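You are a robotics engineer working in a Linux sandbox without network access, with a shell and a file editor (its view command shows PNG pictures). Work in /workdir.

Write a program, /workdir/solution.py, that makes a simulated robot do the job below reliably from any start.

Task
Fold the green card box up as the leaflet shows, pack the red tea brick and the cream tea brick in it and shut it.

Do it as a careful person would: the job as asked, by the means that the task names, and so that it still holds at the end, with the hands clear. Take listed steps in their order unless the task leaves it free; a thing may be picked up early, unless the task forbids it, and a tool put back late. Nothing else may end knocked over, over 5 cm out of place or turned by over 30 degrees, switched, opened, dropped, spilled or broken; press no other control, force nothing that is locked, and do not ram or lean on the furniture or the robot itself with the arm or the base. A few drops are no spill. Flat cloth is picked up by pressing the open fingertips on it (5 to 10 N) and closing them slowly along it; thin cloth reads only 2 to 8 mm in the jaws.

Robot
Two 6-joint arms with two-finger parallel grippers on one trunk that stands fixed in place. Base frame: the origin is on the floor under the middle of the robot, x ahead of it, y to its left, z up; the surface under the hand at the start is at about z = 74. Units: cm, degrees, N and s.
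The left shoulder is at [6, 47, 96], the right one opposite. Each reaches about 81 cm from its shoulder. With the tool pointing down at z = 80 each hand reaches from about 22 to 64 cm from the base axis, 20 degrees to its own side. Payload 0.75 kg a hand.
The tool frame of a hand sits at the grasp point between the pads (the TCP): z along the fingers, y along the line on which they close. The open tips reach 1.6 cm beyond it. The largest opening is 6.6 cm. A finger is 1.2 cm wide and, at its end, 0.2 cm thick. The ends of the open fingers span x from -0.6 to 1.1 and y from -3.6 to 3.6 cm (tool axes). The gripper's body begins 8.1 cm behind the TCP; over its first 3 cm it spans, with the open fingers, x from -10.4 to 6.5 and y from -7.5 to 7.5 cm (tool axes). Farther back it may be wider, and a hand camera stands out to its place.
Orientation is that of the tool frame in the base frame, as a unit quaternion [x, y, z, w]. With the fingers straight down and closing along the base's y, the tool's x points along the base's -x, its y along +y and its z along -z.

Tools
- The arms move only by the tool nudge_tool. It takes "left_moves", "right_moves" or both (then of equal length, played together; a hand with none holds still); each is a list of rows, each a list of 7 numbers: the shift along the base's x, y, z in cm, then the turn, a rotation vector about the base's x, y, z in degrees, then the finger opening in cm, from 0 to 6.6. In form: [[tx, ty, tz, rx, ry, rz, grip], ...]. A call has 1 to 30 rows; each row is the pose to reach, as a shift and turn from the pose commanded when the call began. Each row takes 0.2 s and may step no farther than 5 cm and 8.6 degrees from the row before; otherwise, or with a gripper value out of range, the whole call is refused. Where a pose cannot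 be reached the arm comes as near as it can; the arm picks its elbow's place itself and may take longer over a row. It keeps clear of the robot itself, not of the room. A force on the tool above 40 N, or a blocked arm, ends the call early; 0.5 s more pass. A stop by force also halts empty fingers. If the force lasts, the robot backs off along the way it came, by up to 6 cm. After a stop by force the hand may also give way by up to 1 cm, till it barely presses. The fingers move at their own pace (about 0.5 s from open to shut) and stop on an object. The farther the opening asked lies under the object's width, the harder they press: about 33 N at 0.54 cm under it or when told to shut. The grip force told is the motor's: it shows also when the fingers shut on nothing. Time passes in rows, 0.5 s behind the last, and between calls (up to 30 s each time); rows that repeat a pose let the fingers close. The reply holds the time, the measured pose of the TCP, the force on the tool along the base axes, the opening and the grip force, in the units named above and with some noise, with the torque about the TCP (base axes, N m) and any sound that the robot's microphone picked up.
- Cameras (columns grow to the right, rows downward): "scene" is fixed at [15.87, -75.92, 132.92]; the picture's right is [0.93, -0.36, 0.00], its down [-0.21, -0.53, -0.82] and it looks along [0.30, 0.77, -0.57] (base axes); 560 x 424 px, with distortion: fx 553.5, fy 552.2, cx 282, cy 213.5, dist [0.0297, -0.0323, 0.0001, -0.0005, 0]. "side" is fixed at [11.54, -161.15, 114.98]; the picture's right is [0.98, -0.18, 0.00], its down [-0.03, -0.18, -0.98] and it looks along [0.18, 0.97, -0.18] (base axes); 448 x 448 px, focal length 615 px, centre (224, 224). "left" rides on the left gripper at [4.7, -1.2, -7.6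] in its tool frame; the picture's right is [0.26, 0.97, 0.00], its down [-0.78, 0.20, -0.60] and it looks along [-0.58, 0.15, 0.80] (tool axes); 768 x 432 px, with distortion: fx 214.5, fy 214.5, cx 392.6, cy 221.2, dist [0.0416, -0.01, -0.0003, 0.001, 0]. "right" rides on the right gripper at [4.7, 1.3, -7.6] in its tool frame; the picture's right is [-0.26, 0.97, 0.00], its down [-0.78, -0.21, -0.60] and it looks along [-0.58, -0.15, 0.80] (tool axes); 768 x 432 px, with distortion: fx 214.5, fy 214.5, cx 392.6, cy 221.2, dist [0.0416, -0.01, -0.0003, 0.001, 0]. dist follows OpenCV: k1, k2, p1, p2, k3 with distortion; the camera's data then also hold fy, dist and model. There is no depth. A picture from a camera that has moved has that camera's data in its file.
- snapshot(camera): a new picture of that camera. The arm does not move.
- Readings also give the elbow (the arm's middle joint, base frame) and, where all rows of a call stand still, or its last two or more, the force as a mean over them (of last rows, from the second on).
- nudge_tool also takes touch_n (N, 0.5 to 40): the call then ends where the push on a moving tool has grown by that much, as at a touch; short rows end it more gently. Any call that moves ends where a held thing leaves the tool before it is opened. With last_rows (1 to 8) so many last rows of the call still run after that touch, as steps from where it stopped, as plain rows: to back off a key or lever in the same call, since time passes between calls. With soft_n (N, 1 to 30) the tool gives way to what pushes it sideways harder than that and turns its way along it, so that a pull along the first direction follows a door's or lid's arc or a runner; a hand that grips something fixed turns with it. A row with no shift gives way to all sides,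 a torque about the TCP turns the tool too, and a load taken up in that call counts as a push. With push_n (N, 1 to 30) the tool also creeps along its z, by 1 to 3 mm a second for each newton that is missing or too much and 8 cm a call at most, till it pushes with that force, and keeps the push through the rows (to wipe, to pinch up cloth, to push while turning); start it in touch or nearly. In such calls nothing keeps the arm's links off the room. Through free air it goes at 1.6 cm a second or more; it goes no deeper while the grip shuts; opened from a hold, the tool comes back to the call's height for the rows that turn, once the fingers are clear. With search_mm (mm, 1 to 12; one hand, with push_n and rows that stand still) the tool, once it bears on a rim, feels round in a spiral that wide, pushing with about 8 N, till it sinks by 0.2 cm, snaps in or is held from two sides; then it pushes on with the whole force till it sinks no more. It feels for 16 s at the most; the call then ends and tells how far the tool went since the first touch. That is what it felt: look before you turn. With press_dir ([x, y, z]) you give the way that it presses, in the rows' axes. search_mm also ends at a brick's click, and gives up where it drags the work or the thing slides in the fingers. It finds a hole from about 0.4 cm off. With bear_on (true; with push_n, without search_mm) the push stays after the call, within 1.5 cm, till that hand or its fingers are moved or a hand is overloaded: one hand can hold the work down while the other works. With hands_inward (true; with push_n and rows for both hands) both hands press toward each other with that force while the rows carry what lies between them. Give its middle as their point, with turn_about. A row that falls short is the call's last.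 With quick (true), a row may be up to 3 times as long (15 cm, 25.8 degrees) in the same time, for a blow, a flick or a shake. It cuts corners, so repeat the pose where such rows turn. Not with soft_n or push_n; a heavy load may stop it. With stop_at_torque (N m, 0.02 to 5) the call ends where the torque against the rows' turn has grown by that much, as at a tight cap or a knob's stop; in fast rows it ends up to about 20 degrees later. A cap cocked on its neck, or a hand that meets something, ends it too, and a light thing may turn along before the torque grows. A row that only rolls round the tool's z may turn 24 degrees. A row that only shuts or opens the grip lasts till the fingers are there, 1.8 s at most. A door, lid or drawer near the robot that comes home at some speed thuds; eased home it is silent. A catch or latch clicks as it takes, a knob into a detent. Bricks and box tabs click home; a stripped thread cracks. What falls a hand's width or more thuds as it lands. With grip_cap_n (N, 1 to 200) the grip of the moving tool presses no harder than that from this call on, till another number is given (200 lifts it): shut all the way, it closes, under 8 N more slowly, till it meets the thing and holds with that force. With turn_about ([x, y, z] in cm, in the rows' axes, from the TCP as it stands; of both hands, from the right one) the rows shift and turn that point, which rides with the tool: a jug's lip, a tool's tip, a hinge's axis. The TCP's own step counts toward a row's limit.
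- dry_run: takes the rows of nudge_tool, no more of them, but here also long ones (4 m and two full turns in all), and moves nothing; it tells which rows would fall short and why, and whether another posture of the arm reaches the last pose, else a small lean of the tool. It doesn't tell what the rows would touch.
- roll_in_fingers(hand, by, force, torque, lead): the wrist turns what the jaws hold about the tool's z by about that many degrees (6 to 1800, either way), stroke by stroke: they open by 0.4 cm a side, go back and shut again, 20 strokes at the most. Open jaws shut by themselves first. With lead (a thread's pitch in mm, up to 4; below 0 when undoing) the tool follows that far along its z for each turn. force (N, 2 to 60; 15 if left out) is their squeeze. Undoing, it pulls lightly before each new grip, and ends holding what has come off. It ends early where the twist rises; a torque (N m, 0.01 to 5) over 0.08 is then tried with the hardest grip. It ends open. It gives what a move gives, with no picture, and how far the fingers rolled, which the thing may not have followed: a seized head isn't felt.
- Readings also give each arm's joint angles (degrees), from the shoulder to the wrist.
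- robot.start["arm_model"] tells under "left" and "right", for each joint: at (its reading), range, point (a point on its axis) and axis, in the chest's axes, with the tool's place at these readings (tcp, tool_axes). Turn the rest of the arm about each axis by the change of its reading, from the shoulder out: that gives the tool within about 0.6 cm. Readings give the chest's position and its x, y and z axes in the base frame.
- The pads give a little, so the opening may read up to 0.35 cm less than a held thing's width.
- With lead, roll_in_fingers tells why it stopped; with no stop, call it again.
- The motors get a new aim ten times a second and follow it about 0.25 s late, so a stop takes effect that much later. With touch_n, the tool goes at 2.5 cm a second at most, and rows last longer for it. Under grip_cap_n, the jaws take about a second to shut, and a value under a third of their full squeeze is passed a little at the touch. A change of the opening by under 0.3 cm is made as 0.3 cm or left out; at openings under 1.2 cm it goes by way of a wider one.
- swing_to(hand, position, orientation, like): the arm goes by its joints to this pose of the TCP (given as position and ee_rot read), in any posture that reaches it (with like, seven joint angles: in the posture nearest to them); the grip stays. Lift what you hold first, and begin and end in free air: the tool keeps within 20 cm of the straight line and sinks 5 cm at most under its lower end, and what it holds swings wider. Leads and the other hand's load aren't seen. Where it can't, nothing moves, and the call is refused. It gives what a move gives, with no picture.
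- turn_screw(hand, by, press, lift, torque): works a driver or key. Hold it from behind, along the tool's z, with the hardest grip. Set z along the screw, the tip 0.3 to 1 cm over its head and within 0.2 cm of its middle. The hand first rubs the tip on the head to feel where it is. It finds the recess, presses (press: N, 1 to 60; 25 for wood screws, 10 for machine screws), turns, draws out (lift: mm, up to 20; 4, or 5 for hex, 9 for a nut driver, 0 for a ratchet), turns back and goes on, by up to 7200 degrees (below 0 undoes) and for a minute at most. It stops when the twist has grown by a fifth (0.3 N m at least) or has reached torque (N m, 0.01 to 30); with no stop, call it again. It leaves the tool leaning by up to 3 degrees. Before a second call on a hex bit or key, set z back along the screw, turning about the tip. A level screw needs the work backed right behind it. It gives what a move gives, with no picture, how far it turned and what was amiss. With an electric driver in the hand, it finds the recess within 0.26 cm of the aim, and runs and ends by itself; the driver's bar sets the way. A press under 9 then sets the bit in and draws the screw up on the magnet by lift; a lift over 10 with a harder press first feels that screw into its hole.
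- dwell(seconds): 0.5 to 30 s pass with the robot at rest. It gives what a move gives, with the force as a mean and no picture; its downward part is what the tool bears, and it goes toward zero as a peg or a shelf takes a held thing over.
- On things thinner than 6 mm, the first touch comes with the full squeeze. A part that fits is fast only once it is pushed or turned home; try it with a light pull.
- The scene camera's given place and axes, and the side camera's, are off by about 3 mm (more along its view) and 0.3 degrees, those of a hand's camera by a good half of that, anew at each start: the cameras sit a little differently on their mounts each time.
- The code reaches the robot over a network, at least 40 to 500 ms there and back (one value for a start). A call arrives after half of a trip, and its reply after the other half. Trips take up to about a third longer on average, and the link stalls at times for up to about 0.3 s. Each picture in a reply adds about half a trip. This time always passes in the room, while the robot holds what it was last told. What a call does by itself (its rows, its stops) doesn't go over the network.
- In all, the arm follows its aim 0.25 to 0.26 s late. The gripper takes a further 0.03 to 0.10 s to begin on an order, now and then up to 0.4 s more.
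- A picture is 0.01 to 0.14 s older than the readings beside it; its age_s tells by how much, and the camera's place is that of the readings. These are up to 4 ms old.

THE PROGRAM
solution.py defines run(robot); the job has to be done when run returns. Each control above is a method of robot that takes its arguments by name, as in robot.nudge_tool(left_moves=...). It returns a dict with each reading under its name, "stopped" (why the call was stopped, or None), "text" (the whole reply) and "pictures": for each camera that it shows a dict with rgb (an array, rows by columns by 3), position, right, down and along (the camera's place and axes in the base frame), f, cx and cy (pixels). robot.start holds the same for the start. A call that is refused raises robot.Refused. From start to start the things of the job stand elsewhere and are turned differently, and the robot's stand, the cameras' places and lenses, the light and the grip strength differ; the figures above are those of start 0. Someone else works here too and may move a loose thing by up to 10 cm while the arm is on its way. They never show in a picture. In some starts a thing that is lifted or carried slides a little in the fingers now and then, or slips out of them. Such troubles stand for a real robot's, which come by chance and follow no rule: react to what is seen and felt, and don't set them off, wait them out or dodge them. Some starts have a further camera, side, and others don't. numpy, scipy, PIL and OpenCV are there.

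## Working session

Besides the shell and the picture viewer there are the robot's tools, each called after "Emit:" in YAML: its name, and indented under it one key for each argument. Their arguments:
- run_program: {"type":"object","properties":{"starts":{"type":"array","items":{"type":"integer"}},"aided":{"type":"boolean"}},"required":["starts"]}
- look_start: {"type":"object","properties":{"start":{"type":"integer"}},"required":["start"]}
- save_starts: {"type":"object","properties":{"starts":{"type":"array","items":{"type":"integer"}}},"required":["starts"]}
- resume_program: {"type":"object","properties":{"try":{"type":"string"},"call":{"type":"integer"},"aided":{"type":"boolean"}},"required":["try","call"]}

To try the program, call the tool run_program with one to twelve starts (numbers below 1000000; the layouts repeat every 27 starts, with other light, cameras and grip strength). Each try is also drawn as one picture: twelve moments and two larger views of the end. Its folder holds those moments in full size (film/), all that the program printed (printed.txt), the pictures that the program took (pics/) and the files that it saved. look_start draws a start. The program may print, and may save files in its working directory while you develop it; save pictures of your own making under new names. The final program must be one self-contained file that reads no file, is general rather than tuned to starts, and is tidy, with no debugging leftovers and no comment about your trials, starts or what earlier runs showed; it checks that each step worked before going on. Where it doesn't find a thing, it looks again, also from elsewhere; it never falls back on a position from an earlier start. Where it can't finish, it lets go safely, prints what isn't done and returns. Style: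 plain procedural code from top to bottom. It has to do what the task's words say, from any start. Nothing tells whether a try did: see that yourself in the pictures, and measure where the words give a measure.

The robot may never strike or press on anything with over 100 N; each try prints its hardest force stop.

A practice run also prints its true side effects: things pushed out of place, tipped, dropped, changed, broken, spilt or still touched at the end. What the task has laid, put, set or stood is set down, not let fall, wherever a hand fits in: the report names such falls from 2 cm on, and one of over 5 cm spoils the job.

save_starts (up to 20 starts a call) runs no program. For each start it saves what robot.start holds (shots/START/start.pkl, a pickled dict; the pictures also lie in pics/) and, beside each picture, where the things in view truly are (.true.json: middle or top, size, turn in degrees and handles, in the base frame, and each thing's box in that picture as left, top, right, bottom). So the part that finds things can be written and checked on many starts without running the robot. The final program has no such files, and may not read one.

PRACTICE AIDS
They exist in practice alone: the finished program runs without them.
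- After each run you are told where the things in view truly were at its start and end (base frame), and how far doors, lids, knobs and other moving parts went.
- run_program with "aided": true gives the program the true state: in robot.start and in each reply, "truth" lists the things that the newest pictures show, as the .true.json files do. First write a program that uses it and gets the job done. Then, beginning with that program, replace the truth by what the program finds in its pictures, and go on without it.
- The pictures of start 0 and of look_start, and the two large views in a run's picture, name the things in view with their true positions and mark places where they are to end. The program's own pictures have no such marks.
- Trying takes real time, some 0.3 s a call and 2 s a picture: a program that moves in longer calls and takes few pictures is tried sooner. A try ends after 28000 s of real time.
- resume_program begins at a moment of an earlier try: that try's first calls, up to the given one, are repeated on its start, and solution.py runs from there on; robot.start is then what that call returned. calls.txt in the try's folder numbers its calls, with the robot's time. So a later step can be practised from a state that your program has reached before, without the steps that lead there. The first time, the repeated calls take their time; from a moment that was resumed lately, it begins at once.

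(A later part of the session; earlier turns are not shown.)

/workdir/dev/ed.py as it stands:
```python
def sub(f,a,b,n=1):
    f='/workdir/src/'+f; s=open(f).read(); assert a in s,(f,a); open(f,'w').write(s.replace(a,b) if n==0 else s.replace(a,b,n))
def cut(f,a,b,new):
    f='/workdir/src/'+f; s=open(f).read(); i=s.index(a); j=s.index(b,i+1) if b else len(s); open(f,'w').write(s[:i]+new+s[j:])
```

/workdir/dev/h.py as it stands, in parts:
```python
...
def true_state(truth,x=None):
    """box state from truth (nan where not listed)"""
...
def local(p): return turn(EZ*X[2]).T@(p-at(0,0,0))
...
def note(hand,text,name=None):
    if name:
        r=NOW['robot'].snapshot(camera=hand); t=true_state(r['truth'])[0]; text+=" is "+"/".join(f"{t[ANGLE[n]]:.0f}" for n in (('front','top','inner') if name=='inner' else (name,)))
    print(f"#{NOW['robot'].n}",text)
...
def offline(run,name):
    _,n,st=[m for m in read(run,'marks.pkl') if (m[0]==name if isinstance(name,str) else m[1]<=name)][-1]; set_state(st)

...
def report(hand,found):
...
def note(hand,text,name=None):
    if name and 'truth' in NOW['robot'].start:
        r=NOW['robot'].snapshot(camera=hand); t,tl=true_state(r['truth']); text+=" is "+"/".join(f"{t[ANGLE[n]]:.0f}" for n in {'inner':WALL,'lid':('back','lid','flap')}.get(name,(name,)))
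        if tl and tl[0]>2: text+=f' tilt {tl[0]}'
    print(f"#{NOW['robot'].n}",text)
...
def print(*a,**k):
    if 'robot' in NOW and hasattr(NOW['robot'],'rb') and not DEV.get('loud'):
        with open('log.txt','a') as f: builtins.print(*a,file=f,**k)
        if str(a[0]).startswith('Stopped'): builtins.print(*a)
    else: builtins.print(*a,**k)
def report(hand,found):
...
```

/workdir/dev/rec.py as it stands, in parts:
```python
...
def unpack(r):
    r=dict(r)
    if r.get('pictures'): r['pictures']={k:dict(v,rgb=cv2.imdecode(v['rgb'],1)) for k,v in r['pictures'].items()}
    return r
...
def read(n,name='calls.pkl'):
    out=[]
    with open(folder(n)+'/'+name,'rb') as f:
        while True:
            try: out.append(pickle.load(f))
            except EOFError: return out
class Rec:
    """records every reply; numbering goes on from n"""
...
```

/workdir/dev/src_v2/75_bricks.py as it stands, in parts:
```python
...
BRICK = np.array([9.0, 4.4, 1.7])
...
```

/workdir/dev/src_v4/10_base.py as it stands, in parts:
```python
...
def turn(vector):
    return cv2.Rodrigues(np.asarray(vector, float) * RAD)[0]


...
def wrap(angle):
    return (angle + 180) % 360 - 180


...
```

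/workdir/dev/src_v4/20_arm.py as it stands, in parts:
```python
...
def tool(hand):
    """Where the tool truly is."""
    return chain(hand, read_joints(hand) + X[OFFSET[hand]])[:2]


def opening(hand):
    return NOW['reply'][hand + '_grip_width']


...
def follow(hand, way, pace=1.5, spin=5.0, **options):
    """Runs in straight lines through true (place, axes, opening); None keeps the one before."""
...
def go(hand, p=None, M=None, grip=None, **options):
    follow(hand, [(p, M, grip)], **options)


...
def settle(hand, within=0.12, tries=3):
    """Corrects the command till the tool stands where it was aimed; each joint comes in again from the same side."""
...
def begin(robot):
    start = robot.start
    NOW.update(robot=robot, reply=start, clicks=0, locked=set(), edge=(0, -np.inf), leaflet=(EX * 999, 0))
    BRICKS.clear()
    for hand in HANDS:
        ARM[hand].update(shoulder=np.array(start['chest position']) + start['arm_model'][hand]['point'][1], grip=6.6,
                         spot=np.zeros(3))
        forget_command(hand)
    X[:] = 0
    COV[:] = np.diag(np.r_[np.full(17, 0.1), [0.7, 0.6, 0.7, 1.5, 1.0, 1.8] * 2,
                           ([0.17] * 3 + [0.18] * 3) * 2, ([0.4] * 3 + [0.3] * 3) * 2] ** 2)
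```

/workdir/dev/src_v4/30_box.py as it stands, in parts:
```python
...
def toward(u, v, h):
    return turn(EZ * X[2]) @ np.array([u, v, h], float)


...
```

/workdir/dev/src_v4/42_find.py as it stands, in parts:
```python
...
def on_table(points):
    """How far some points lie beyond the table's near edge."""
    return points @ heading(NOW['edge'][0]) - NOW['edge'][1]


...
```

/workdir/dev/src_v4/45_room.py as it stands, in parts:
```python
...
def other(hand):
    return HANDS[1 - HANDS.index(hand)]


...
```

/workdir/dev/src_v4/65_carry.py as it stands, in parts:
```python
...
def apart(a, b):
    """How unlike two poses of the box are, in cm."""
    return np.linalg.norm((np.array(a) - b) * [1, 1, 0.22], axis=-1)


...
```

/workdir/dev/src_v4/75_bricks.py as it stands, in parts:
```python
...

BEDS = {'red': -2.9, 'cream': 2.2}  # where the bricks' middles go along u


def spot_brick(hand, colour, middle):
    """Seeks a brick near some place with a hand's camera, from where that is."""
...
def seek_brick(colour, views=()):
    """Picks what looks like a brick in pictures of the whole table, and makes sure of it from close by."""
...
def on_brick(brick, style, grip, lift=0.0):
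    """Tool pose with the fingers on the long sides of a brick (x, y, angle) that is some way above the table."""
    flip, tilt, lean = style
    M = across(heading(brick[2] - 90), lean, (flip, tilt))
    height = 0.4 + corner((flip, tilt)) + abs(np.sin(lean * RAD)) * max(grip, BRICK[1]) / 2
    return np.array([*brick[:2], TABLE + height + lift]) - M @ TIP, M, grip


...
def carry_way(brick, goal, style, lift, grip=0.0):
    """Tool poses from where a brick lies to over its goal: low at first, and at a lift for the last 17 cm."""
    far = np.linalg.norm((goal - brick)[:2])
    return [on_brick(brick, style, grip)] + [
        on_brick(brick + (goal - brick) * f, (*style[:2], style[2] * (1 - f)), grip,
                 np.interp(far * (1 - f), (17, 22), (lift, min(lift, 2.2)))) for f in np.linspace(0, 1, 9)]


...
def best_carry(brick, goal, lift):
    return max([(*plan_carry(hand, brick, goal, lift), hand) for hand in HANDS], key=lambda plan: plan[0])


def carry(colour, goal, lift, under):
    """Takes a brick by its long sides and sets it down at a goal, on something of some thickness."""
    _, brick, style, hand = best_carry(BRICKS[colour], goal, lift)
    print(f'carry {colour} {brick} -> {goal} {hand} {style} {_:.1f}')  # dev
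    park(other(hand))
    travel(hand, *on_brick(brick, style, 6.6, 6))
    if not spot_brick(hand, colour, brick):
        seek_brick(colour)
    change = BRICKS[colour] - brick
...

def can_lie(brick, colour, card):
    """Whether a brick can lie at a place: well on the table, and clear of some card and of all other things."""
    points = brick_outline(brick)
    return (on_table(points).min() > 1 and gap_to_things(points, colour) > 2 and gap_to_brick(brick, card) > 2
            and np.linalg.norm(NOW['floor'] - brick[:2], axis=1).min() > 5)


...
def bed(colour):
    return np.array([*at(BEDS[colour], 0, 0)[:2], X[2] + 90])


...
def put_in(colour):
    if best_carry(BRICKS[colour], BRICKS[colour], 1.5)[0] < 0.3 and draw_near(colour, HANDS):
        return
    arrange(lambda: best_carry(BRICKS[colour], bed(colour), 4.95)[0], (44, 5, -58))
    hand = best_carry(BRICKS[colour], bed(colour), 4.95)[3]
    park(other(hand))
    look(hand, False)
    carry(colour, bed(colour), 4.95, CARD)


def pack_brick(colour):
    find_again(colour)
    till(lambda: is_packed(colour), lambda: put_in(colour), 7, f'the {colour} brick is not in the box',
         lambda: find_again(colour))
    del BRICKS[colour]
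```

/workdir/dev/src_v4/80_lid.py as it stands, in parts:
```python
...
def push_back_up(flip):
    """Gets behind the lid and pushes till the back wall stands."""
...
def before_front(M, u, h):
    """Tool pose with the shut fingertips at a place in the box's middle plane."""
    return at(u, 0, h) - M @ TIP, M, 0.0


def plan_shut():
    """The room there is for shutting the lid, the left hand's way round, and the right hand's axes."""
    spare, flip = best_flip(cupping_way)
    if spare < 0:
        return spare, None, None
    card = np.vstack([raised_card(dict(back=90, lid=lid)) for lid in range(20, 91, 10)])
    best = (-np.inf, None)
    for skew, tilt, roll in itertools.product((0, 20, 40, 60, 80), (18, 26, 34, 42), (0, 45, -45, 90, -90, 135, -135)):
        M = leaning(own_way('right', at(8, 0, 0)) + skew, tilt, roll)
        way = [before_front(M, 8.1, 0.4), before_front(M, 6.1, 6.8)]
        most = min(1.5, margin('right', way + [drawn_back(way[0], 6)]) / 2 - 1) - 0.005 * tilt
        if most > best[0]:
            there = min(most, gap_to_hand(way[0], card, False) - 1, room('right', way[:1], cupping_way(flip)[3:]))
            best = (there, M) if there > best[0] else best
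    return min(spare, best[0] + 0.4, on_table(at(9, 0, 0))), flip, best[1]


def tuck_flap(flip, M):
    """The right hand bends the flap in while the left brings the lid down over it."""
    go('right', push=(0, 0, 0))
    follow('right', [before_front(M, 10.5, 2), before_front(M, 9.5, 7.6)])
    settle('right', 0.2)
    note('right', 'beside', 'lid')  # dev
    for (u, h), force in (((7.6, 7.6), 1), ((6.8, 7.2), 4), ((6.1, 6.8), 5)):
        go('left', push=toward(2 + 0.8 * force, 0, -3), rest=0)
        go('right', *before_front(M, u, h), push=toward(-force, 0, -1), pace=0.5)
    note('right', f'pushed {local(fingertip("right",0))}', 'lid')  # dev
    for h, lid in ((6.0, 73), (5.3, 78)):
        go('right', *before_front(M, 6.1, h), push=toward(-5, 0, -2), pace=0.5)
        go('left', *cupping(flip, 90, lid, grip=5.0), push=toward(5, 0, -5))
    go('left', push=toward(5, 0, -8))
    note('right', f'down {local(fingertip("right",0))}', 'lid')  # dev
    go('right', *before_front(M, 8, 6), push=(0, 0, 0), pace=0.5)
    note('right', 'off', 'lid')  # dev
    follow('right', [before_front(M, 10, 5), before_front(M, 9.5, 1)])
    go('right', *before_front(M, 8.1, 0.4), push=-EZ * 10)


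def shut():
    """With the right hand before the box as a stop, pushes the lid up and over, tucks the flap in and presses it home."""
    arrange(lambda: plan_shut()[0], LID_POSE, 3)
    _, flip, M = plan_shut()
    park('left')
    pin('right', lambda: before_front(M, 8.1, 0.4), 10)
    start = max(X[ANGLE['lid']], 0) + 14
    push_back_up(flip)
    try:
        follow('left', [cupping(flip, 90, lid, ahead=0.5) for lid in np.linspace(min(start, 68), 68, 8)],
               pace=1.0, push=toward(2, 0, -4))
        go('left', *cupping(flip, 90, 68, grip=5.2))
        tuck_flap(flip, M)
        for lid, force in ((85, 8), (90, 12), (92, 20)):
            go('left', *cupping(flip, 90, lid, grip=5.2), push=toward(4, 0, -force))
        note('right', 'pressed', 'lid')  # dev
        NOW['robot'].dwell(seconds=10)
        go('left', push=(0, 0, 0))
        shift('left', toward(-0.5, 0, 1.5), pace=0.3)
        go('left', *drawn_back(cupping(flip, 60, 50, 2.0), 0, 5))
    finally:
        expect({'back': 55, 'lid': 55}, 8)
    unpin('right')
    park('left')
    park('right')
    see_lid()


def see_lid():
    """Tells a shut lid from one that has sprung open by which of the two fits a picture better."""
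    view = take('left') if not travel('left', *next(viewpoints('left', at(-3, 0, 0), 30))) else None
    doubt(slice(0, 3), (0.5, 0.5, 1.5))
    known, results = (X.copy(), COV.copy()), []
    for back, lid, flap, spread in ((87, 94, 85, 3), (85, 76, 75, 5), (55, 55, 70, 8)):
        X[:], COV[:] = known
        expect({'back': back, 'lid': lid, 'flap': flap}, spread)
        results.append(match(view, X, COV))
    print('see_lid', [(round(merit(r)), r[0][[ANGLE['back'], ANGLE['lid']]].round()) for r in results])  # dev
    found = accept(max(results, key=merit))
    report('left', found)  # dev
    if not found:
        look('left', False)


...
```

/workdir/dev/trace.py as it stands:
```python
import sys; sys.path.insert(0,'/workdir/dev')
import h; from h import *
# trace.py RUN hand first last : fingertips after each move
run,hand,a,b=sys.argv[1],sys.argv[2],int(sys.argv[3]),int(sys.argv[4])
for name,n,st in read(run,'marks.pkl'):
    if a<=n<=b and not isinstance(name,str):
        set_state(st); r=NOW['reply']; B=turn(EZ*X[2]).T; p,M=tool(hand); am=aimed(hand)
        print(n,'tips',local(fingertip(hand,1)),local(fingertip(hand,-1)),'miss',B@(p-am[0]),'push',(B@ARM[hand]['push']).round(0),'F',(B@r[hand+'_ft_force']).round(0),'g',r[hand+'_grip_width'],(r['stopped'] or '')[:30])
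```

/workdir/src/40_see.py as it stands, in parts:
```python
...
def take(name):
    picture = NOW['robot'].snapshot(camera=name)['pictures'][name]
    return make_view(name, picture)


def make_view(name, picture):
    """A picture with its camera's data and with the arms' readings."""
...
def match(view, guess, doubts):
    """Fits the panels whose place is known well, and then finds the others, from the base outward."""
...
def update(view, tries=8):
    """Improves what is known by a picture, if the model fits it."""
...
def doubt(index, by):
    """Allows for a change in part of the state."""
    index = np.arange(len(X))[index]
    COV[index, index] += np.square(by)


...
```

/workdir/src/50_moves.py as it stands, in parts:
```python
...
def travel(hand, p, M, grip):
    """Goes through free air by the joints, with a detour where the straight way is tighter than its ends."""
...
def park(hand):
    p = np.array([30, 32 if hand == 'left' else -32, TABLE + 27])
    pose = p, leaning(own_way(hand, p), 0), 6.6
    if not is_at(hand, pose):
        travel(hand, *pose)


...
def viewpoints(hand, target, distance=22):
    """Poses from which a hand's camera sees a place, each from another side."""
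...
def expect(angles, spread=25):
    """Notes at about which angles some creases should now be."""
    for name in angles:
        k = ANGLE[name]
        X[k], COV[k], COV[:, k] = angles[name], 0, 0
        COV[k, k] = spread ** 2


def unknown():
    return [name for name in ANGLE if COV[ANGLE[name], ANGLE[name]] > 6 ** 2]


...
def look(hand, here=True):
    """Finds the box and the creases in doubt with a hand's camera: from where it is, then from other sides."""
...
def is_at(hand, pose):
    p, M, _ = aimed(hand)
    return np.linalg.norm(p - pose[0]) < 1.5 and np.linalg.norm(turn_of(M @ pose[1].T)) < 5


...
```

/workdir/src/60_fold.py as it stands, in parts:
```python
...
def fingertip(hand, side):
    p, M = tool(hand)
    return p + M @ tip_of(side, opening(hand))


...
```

```bash
cd /workdir; cat dev/slid.py; python3 dev/trace.py 74_27 right 587 619 | cut -c1-140 | awk '{ $7="";$8="";$9=""; print}' | uniq -f1 | head -30; python3 dev/trace.py 74_27 left 592 619 | cut -c1-150 | uniq -f1; python3 dev/slid.py 74_27 588 618 back lid flap
```

```text
import sys; sys.path.insert(0,'/workdir/dev')
from h import *
run,a,b=sys.argv[1],int(sys.argv[2]),int(sys.argv[3]); c=read(run); p0=None
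for n in range(a,b+1):
    if c[n][0]=='snapshot':
        s,t=true_state(c[n][2]['truth'])
        if np.isnan(s[0]): continue
        p0=s[:3].copy() if p0 is None else p0
        print(n,'slid',(turn(EZ*p0[2]).T@np.r_[s[:2]-p0[:2],0])[:2].round(2),round(s[2]-p0[2],1),t,' '.join(f"{SHORT[k]}={s[ANGLE[k]]:.0f}" for k in sys.argv[4].split(',')))
587 tips [10.18 -0.65 8.55] [10.18    [ 0.21 0.07 -0.08] push [0. 0. 0.] F [ 2. -5. 1.] g 0.0
589 tips [ 8.36 -0.01 0.9    -0.01 0.9 ] miss [ 0.26 -0.01 0. ] push [0. 0. 0.] F [ 2. -5. 2.] g 0.0
590 tips [ 8.45 -0.14 0.15]    0.15] miss [ 0.35 -0.13 -0.24] push [ 0. 0. -10.] F [ 3. -2. 13.] g 0.0
591 tips [ 8.45 -0.14 0.15]    0.15] miss [ 0.35 -0.13 -0.25] push [ 0. 0. -10.] F [ 2. -3. 13.] g 0.0
593 tips [8.74 0.03 0.15] [8.74    [ 0.35 -0.13 -0.25] push [ 0. 0. -10.] F [ 1. -1. 13.] g 0.0
594 tips [8.76 0.08 0.15] [8.76    [ 0.37 -0.08 -0.24] push [ 0. 0. -10.] F [ 1. -1. 11.] g 0.0
596 tips [8.82 0.14 0.16] [8.82    [ 0.43 -0.03 -0.24] push [ 0. 0. -10.] F [ 1. -0. 11.] g 0.0
597 tips [8.82 0.14 0.16] [8.82    [ 0.43 -0.03 -0.24] push [ 0. 0. -10.] F [ 2. -0. 11.] g 0.0
598 tips [8.83 0.42 0.44] [8.83    [0.44 0.25 0.04] push [0. 0. 0.] F [ 2. -4. -1.] g 0.0
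599 tips [9.79 0.19 7.58] [9.79    [ 0.29 0.18 -0.02] push [0. 0. 0.] F [-1. 3. -2.] g 0.0
600 tips [ 9.48 -0.15 7.42]    7.42] miss [-0.02 -0.14 -0.18] push [0. 0. 0.] F [ 1. 0. -3.] g 0.0
601 tips [ 9.46 -0.03 7.64]    7.64] miss [-0.04 -0.03 0.04] push [0. 0. 0.] F [ 0. -1. -2.] g 0.0
603 tips [ 9.43 -0.01 7.71]    7.71] miss [-0.07 -0.02 0.11] push [0. 0. 0.] F [ 0. 0. -3.] g 0.0
604 tips [ 7.34 -0.29 7.58]    7.58] miss [-0.26 -0.29 -0.02] push [-1. 0. -1.] F [ 2. -6. 1.] g 0.0
605 tips [ 7.34 -0.28 7.58]    7.58] miss [-0.26 -0.28 -0.02] push [-1. 0. -1.] F [ 2. -5. 1.] g 0.0
606 tips [ 6.19 -0.42 7.24]    7.24] miss [-0.6 -0.41 0.04] push [-4. 0. -1.] F [ 6. -6. 1.] g 0.0
607 tips [ 6.09 -0.43 7.26]    7.26] miss [-0.71 -0.41 0.05] push [-4. 0. -1.] F [ 4. -5. 2.] g 0.0
608 tips [ 5.37 -0.49 6.93]    6.93] miss [-0.72 -0.47 0.13] push [-5. 0. -1.] F [ 5. -5. 2.] g 0.0
610 tips [ 4.93 -0.67 6.09]    6.09] miss [-1.16 -0.64 0.08] push [-5. 0. -2.] F [2. 1. 2.] g 0.0
611 tips [ 5. -0.69 5.94]    5.94] miss [-1.09 -0.65 -0.07] push [-5. 0. -2.] F [3. 1. 1.] g 0.0
612 tips [ 5.01 -0.71 5.37]    5.37] miss [-1.08 -0.68 0.06] push [-5. 0. -2.] F [2. 1. 2.] g 0.0
613 tips [ 5.12 -0.74 5.13]    5.13] miss [-0.97 -0.7 -0.17] push [-5. 0. -2.] F [ 3. 1. -0.] g 0.0
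614 tips [ 5.14 -0.74 5.09]    5.09] miss [-0.95 -0.71 -0.21] push [-5. 0. -2.] F [3. 1. 0.] g 0.0
616 tips [ 7.91 -0.18 5.92]    5.92] miss [-0.09 -0.17 -0.08] push [0. 0. 0.] F [-3. 7. -3.] g 0.0
618 tips [8.93 1. 4.07] [8.93    [-0.53 0.96 3.01] push [0. 0. 0.] F [ 8. -13. 21.] g 0.0
619 tips [8.96 1.76 4.34] [8.96    [0. 0. 0.] push [0. 0. 0.] F [0. 0. 1.] g 0.0 stopped in row 3 (right hand):
593 tips [-28.08  -0.16   5.44] [-22.09  -0.14   8.21] miss [-0.13 -0.13 -0.3 ] push [0. 0. 0.] F [1. 0. 1.] g 6.59 
594 tips [-10.21   0.12   5.12] [-5.17  0.18  9.35] miss [-0.23  0.15 -0.18] push [0. 0. 0.] F [-3. -1.  2.] g 6.58 
596 tips [-7.86  0.2   1.8 ] [-2.81  0.25  6.05] miss [-0.19  0.22 -0.04] push [ 2. -0. -4.] F [-3. -1.  6.] g 6.6 
597 tips [-7.35  0.1   2.32] [-3.32  0.14  5.65] miss [-0.21  0.12 -0.42] push [ 2. -0. -4.] F [-1.  1.  1.] g 5.22 
598 tips [-7.33  0.1   2.34] [-3.32  0.12  5.67] miss [-0.2   0.11 -0.4 ] push [ 2. -0. -4.] F [-1.  1.  1.] g 5.21 
599 tips [-7.32  0.11  2.37] [-3.32  0.11  5.68] miss [-0.2   0.11 -0.38] push [ 2. -0. -4.] F [-1.  1.  0.] g 5.2 
600 tips [-7.32  0.1   2.39] [-3.31  0.1   5.7 ] miss [-0.19  0.1  -0.36] push [ 2. -0. -4.] F [-1.  1.  1.] g 5.2 
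601 tips [-7.31  0.09  2.41] [-3.3   0.1   5.72] miss [-0.18  0.1  -0.34] push [ 2. -0. -4.] F [-1.  1.  0.] g 5.2 
603 tips [-7.17  0.04  2.5 ] [-3.18  0.07  5.84] miss [-0.06  0.06 -0.24] push [ 3. -0. -3.] F [-2.  0.  1.] g 5.2 
604 tips [-7.13  0.05  2.54] [-3.14  0.08  5.87] miss [-0.02  0.06 -0.2 ] push [ 3. -0. -3.] F [-2. -0.  0.] g 5.2 
605 tips [-7.   -0.04  2.61] [-3.01 -0.01  5.95] miss [ 0.11 -0.02 -0.13] push [ 5.  0. -3.] F [-1.  1.  1.] g 5.2 
606 tips [-6.88 -0.05  2.72] [-2.91 -0.02  6.08] miss [ 0.21 -0.03 -0.01] push [ 5.  0. -3.] F [-5. -0.  4.] g 5.2 
607 tips [-6.84 -0.05  2.75] [-2.89 -0.02  6.11] miss [ 0.24 -0.03  0.02] push [ 6. -0. -3.] F [-3. -0.  1.] g 5.19 
608 tips [-6.81 -0.04  2.83] [-2.85 -0.02  6.19] miss [ 0.28 -0.02  0.1 ] push [ 6. -0. -3.] F [-4. -0.  2.] g 5.19 
610 tips [-6.77 -0.05  2.86] [-2.81 -0.03  6.22] miss [ 0.31 -0.04  0.12] push [ 6. -0. -3.] F [-3. -0.  1.] g 5.19 
611 tips [-6.49  0.03  3.06] [-2.7   0.01  6.18] miss [0.32 0.02 0.43] push [ 5. -0. -5.] F [-8. -4. 11.] g 4.91 
612 tips [-6.45  0.03  3.01] [-2.64  0.01  6.12] miss [0.37 0.02 0.38] push [ 5. -0. -5.] F [-5. -1.  8.] g 4.92 
613 tips [-6.39  0.07  3.06] [-2.5   0.05  6.08] miss [0.39 0.06 0.65] push [ 5. -0. -5.] F [-10.  -4.  13.] g 4.92 
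614 tips [-6.44  0.02  3.01] [-2.5   0.05  6.05] miss [0.37 0.04 0.61] push [ 5. -0. -8.] F [-3.  1. 14.] g 4.98 
616 tips [-6.59 -0.07  2.57] [-2.63 -0.02  5.57] miss [ 0.24 -0.05  0.16] push [ 5. -0. -8.] F [1. 2. 9.] g 4.97 
618 tips [-6.97 -0.07  2.11] [-3.03 -0.01  5.04] miss [-0.14 -0.04 -0.32] push [ 5. -0. -8.] F [-3.  2.  6.] g 4.91 
619 tips [-6.98  0.08  2.16] [-3.06  0.15  5.1 ] miss [-0.16  0.11 -0.27] push [ 5. -0. -8.] F [-1.  1.  2.] g 4.9 stopped in row 3 (right hand):
588 slid [0. 0.] 0.0 (0, 74.1) back=44
592 slid [-0.   -0.01] 0.1 (0, 74.1) back=nan
595 slid [ 0.95 -0.01] 0.0 (0, 74.1) back=88
602 slid [ 1.09 -0.03] 0.2 (0, 74.1) back=91
609 slid [ 1.91 -0.11] 0.2 (0, 74.1) back=91
615 slid [ 2.21 -0.08] -0.2 (0, 74.1) back=91
617 slid [ 2.23 -0.09] -0.5 (0, 74.1) back=88
```

```bash
cd /workdir; cat dev/show.py | head -30; python3 dev/show.py 74_27 right 588,602,617,658 -s 0.6 2>&1 | tail -3
```

```text
import sys; sys.path.insert(0,'/workdir/dev')
from rec import *
# show.py RUN cams idx... [-s scale] [-c cols] [-r x0,y0,x1,y1] [-f firstcall]
a=sys.argv[1:]
def opt(k,d):
    if k in a:
        i=a.index(k); v=a[i+1]; del a[i:i+2]; return v
    return d
sc=float(opt('-s',1)); cols=int(opt('-c',2)); crop=opt('-r',None); out=opt('-o','/workdir/v.png'); first=int(opt('-f',0)); last=int(opt('-l',99999))
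L=[(n,x) for n,x in enumerate(read(a[0])) if x[0]=='snapshot' and x[1]['camera'] in a[1].split(',') and first<=n<=last]
if a[2:]: L=[(n,x) for n,x in L if str(n) in a[2:]]
ims=[]
for n,x in L:
    cam=x[1]['camera']; im=unpack(x[2])['pictures'][cam]['rgb'][:,:,::-1]
    if cam in('left','right'): im=im[::-1,::-1]
    if crop: x0,y0,x1,y1=map(int,crop.split(',')); im=im[y0:y1,x0:x1]
    im=cv2.resize(im,None,fx=sc,fy=sc,interpolation=cv2.INTER_CUBIC if sc>1 else cv2.INTER_AREA)
    cv2.putText(im,f'#{n}',(4,16),0,0.55,(0,255,255),2); ims.append(im)
H=max(i.shape[0] for i in ims); Wd=max(i.shape[1] for i in ims)
ims=[cv2.copyMakeBorder(i,0,H-i.shape[0],0,Wd-i.shape[1],0) for i in ims]
while len(ims)%cols: ims.append(ims[0]*0)
cv2.imwrite(out,np.vstack([np.hstack(ims[i:i+cols]) for i in range(0,len(ims),cols)]))
print([n for n,x in L])
  File "/workdir/dev/show.py", line 19, in <module>
    H=max(i.shape[0] for i in ims); Wd=max(i.shape[1] for i in ims)
ValueError: max() iterable argument is empty
```

```bash
cd /workdir; python3 dev/show.py 74_27 right 588 602 617 658 -s 0.65 2>&1 | tail -3
```

```text
[588, 602, 617, 658]
```

View /workdir/v.png

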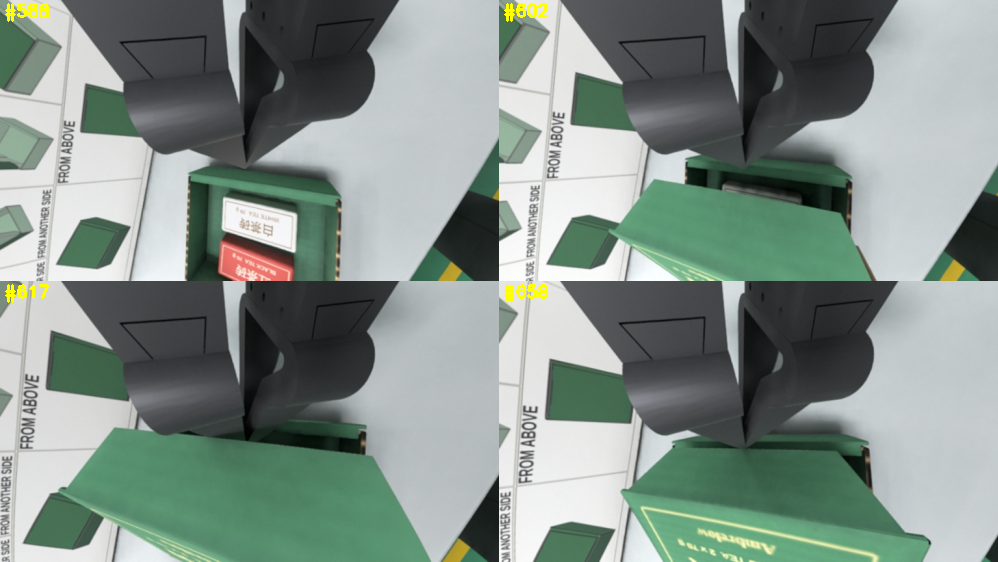

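```bash
cd /workdir; cat > /tmp/t1.py <<'E'
import sys; sys.path.insert(0,'/workdir/dev')
import h; from h import *
for run,n in (('74_27',602),('74_27',643),('74_27',690),('74_51',619),('74_51',673),('74_44',601),('74_27',617),('74_27',658),('74_27',705),('74_51',634),('74_51',688),('74_44',616)):
    c=read(run); offline(run,n); rep=unpack(c[n][2]); t=true_state(rep['truth'])[0]
    view=make_view('right',rep['pictures']['right']); x0=X[:3].copy()
    p0=[true_state(c[k][2]['truth'])[0] for k in range(n-25,n) if c[k][0]=='snapshot' and c[k][1]['camera']=='left']
    after=n in (617,658,705,634,688,616)
    expect({'back':88},3); expect({'lid':75 if after else 66},10)
    if after: expect({'flap':80},12)
    else: doubt(ANGLE['flap'],2)
    doubt(slice(0,3),(0.8,0.8,1.5)); X[:2]+=toward(0.5,0,0)[:2]
    t0=time.time(); ok=update(view); m,s=NOW['fit']
    B=turn(EZ*X[2]).T
    print(run,n,ok,m.sum(),s.sum(),'moved',(B@np.r_[X[:2]-x0[:2],0])[:2],'true',(B@np.r_[t[:2]-p0[-1][:2],0])[:2],[f'{k}={X[ANGLE[k]]:.0f}/{t[ANGLE[k]]:.0f}' for k in ('back','lid','flap')],unknown(),f'{time.time()-t0:.1f}s')
E
python3 /tmp/t1.py
```

```text
74_27 602 True 61 85 moved [1.34 0.08] true [ 0.14 -0.02] ['back=89/91', 'lid=57/56', 'flap=66/63'] [] 3.0s
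74_27 643 True 77 111 moved [0.2  0.04] true [-0.03 -0.05] ['back=87/91', 'lid=53/64', 'flap=65/61'] [] 2.7s
74_27 690 True 65 91 moved [1.23 0.77] true [-0.74 -0.18] ['back=87/82', 'lid=58/66', 'flap=60/44'] [] 2.9s
74_51 619 True 59 81 moved [1.23 0.18] true [0.16 0.05] ['back=90/91', 'lid=56/56', 'flap=65/62'] [] 2.9s
74_51 673 True 71 122 moved [-0.11 -0.19] true [-0.03  0.01] ['back=87/87', 'lid=56/76', 'flap=64/56'] [] 2.8s
74_44 601 True 70 83 moved [-0.16  0.14] true [-0.1  -0.07] ['back=90/89', 'lid=71/72', 'flap=61/61'] [] 0.4s
74_27 617 False 2 66 moved [0.5 0. ] true [ 1.28 -0.07] ['back=88/88', 'lid=75/58', 'flap=80/58'] ['lid', 'flap'] 4.1s
74_27 658 True 62 65 moved [ 0.75 -0.17] true [ 0.58 -0.27] ['back=87/86', 'lid=71/72', 'flap=72/72'] [] 0.5s
74_27 705 True 41 68 moved [1.33 0.29] true [-0.41 -0.43] ['back=87/83', 'lid=66/70', 'flap=78/57'] ['flap'] 3.8s
74_51 634 False 10 68 moved [0.5 0. ] true [ 1.36 -0.07] ['back=88/87', 'lid=75/60', 'flap=80/53'] ['lid', 'flap'] 3.9s
74_51 688 True 68 73 moved [-0.17 -0.22] true [-0.13 -0.05] ['back=87/86', 'lid=86/88', 'flap=81/90'] ['flap'] 0.5s
74_44 616 True 53 65 moved [0.04 0.17] true [ 0.07 -0.1 ] ['back=87/86', 'lid=81/84', 'flap=80/90'] ['flap'] 0.5s
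```

```bash
cd /workdir; cat > /tmp/e2.py <<'E'
import sys; sys.path.insert(0,'/workdir/dev')
from ed import *
f='75_bricks.py'
sub(f,"where the bricks' middles go along u\n","where the bricks' middles go along u\nOVER_WALL = 5.8  # how high a brick is lifted to go in\n")
sub(f,"4.95","OVER_WALL",0)
cut(f,"def carry(colour","def can_lie",'''def take_brick(colour, hand, brick, style):
    """Makes sure of a brick's place from above and takes it by its long sides. Gives that place."""
    park(other(hand))
    travel(hand, *on_brick(brick, style, 6.6, 6))
    if not spot_brick(hand, colour, brick):
        seek_brick(colour)
    change = BRICKS[colour] - brick
    change[2] = wrap(2 * change[2]) / 2
    if apart(change, 0) > 2.5:
        raise Jam('the brick has been moved')
    brick = brick + change
    if not is_at(hand, on_brick(brick, style, 6.6, 6)):
        travel(hand, *on_brick(brick, style, 6.6, 6))
    go(hand, *on_brick(brick, style, 6.6, 2.5))
    settle(hand, 0.25)
    if not comes_down(hand, on_brick(brick, style, 6.6), 0.8):
        raise Jam('a finger has landed on something')
    go(hand, grip=0, grip_cap_n=20)
    print(f'grasp {opening(hand)}')  # dev
    if not 3.8 < opening(hand) < 4.9:
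        raise Jam('the brick is not in the jaws')
    return brick


def comes_down(hand, pose, within, **options):
    go(hand, *pose, pace=0.8, **options)
    return tool(hand)[0][2] < pose[0][2] + within


def carry(colour, goal, lift, under):
    """Sets a brick down at a goal, on something of some thickness; where it meets something, it is brought back."""
    _, brick, style, hand = best_carry(BRICKS[colour], goal, lift)
    print(f'carry {colour} {brick} -> {goal} {hand} {style} {_:.1f}')  # dev
    brick = take_brick(colour, hand, brick, style)
    way, upright = carry_way(brick, goal, style, lift), (*style[:2], 0)
    follow(hand, way[1:], carrying=True)
    settle(hand, 0.15)
    if opening(hand) < 3.8:
        raise Jam('the brick has slipped out')
    if (comes_down(hand, on_brick(goal, upright, 0, lift / 2), 0.7, carrying=True)
            and comes_down(hand, on_brick(goal, upright, 0, under), 1.2, push=-EZ * 2, carrying=True)):
        style = upright
    else:
        print('brought back')  # dev
        follow(hand, way[::-1], push=(0, 0, 0), carrying=True)
        goal = brick
    go(hand, grip=BRICK[1] + 0.6, grip_cap_n=200, push=(0, 0, 0))
    BRICKS[colour] = goal
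    go(hand, *on_brick(goal, style, BRICK[1] + 0.6, 7), pace=1.0)
    go(hand, grip=6.6)
    if not spot_brick(hand, colour, goal):
        seek_brick(colour)


''')
cut(f,"    hand = best_carry(BRICKS[colour], bed","def pack_brick",'''    hand = best_carry(BRICKS[colour], bed(colour), OVER_WALL)[3]
    park(other(hand))
    look(hand, False)
    if best_carry(BRICKS[colour], bed(colour), OVER_WALL)[0] > -0.2:
        carry(colour, bed(colour), OVER_WALL, CARD)
        look(hand, False)


''')
f='80_lid.py'
sub(f,"way = [before_front(M, 8.1, 0.4), before_front(M, 6.1, 6.8)]","way = [before_front(M, 7.7, 0.4), before_front(M, 6.1, 6.8)]")
sub(f,"on_table(at(9, 0, 0))","on_table(at(10, 0, 0))")
sub(f,'''def tuck_flap(flip, M):''','''def stand_before(M):
    """Slides the right fingertips along the table up to the front wall and plants them there as a stop."""
    go('right', *before_front(M, 7.5, 0.5), push=-EZ * 2, pace=0.6)
    go('right', push=-EZ * 11)


def tuck_flap(flip, M):''')
cut(f,"    note('right', 'off', 'lid')","def shut",'''    note('right', 'off', 'lid')  # dev


def is_tucked():
    """Whether the right camera shows the lid down as far as it comes with the flap inside the wall."""
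    expect({'back': 88}, 3)
    expect({'lid': 80, 'flap': 82}, 10)
    doubt(slice(0, 3), (0.5, 0.5, 1))
    found = update(take('right'))
    report('right', found)  # dev
    return found and X[ANGLE['back']] + X[ANGLE['lid']] > 163


''')
sub(f,"""    pin('right', lambda: before_front(M, 8.1, 0.4), 10)
    start = max(X[ANGLE['lid']], 0) + 14
    push_back_up(flip)
    try:
""","""    pin('right', lambda: before_front(M, 9.3, 0.4), 1)
    stand_before(M)
    stop, start = fingertip('right', 0), max(X[ANGLE['lid']], 0) + 14
    try:
        push_back_up(flip)
        X[:2] += toward((fingertip('right', 0) - stop) @ toward(1, 0, 0), 0, 0)[:2]
        print('stop gave', local(stop), local(fingertip('right', 0)))  # dev
""")
sub(f,"""        tuck_flap(flip, M)
        for lid""","""        tuck_flap(flip, M)
        NOW['tucks'] += 1
        if not is_tucked() and NOW['tucks'] % 3:
            raise Jam('the flap has not gone in')
        follow('right', [before_front(M, 10.5, 5.5), before_front(M, 10, 0.8)])
        stand_before(M)
        for lid""")
cut(f,"    view = take('left') if not","    print('see_lid'","""    travel('left', *next(viewpoints('left', at(-3, 0, 0), 30)))
    view = take('left')
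    doubt(slice(0, 3), (0.5, 0.5, 1.5))
    known, results = (X.copy(), COV.copy()), []
    for back, lid, flap, spread in ((87, 94, 85, 3), (86, 76, 75, 5), (55, 55, 70, 8)):
        X[:], COV[:] = known
        expect({'lid': lid, 'flap': flap}, spread)
        expect({'back': back}, 1.5 if back > 80 else spread)
        results.append(match(view, X, COV))
""")
sub('20_arm.py',"clicks=0,","clicks=0, tucks=0,")
E
python3 /tmp/e2.py
cat > dev/build.py <<'E'
"""builds the single file from src/"""
import glob,re,sys
parts=[]
for f in sorted(glob.glob('/workdir/src/*.py')):
    parts.append(''.join(l for l in open(f) if not l.rstrip().endswith('# dev')).strip('\n'))
out=sys.argv[1] if sys.argv[1:] else '/workdir/solution.py'
open(out,'w').write('\n\n\n'.join(parts)+'\n')
E
cat > dev/wrap.py <<'E'
import sys; sys.path.insert(0,'/workdir/dev')
import h
def run(robot): h.run(h.Rec(robot))
E
python3 dev/build.py /tmp/sol.py; python3 -c "
import sys; sys.path.insert(0,'/tmp'); import sol; print('ok')"; python3 -m pyflakes /tmp/sol.py 2>&1 | head; cp dev/wrap.py solution.py
```

```text
ok
python3.13: No module named pyflakes
```

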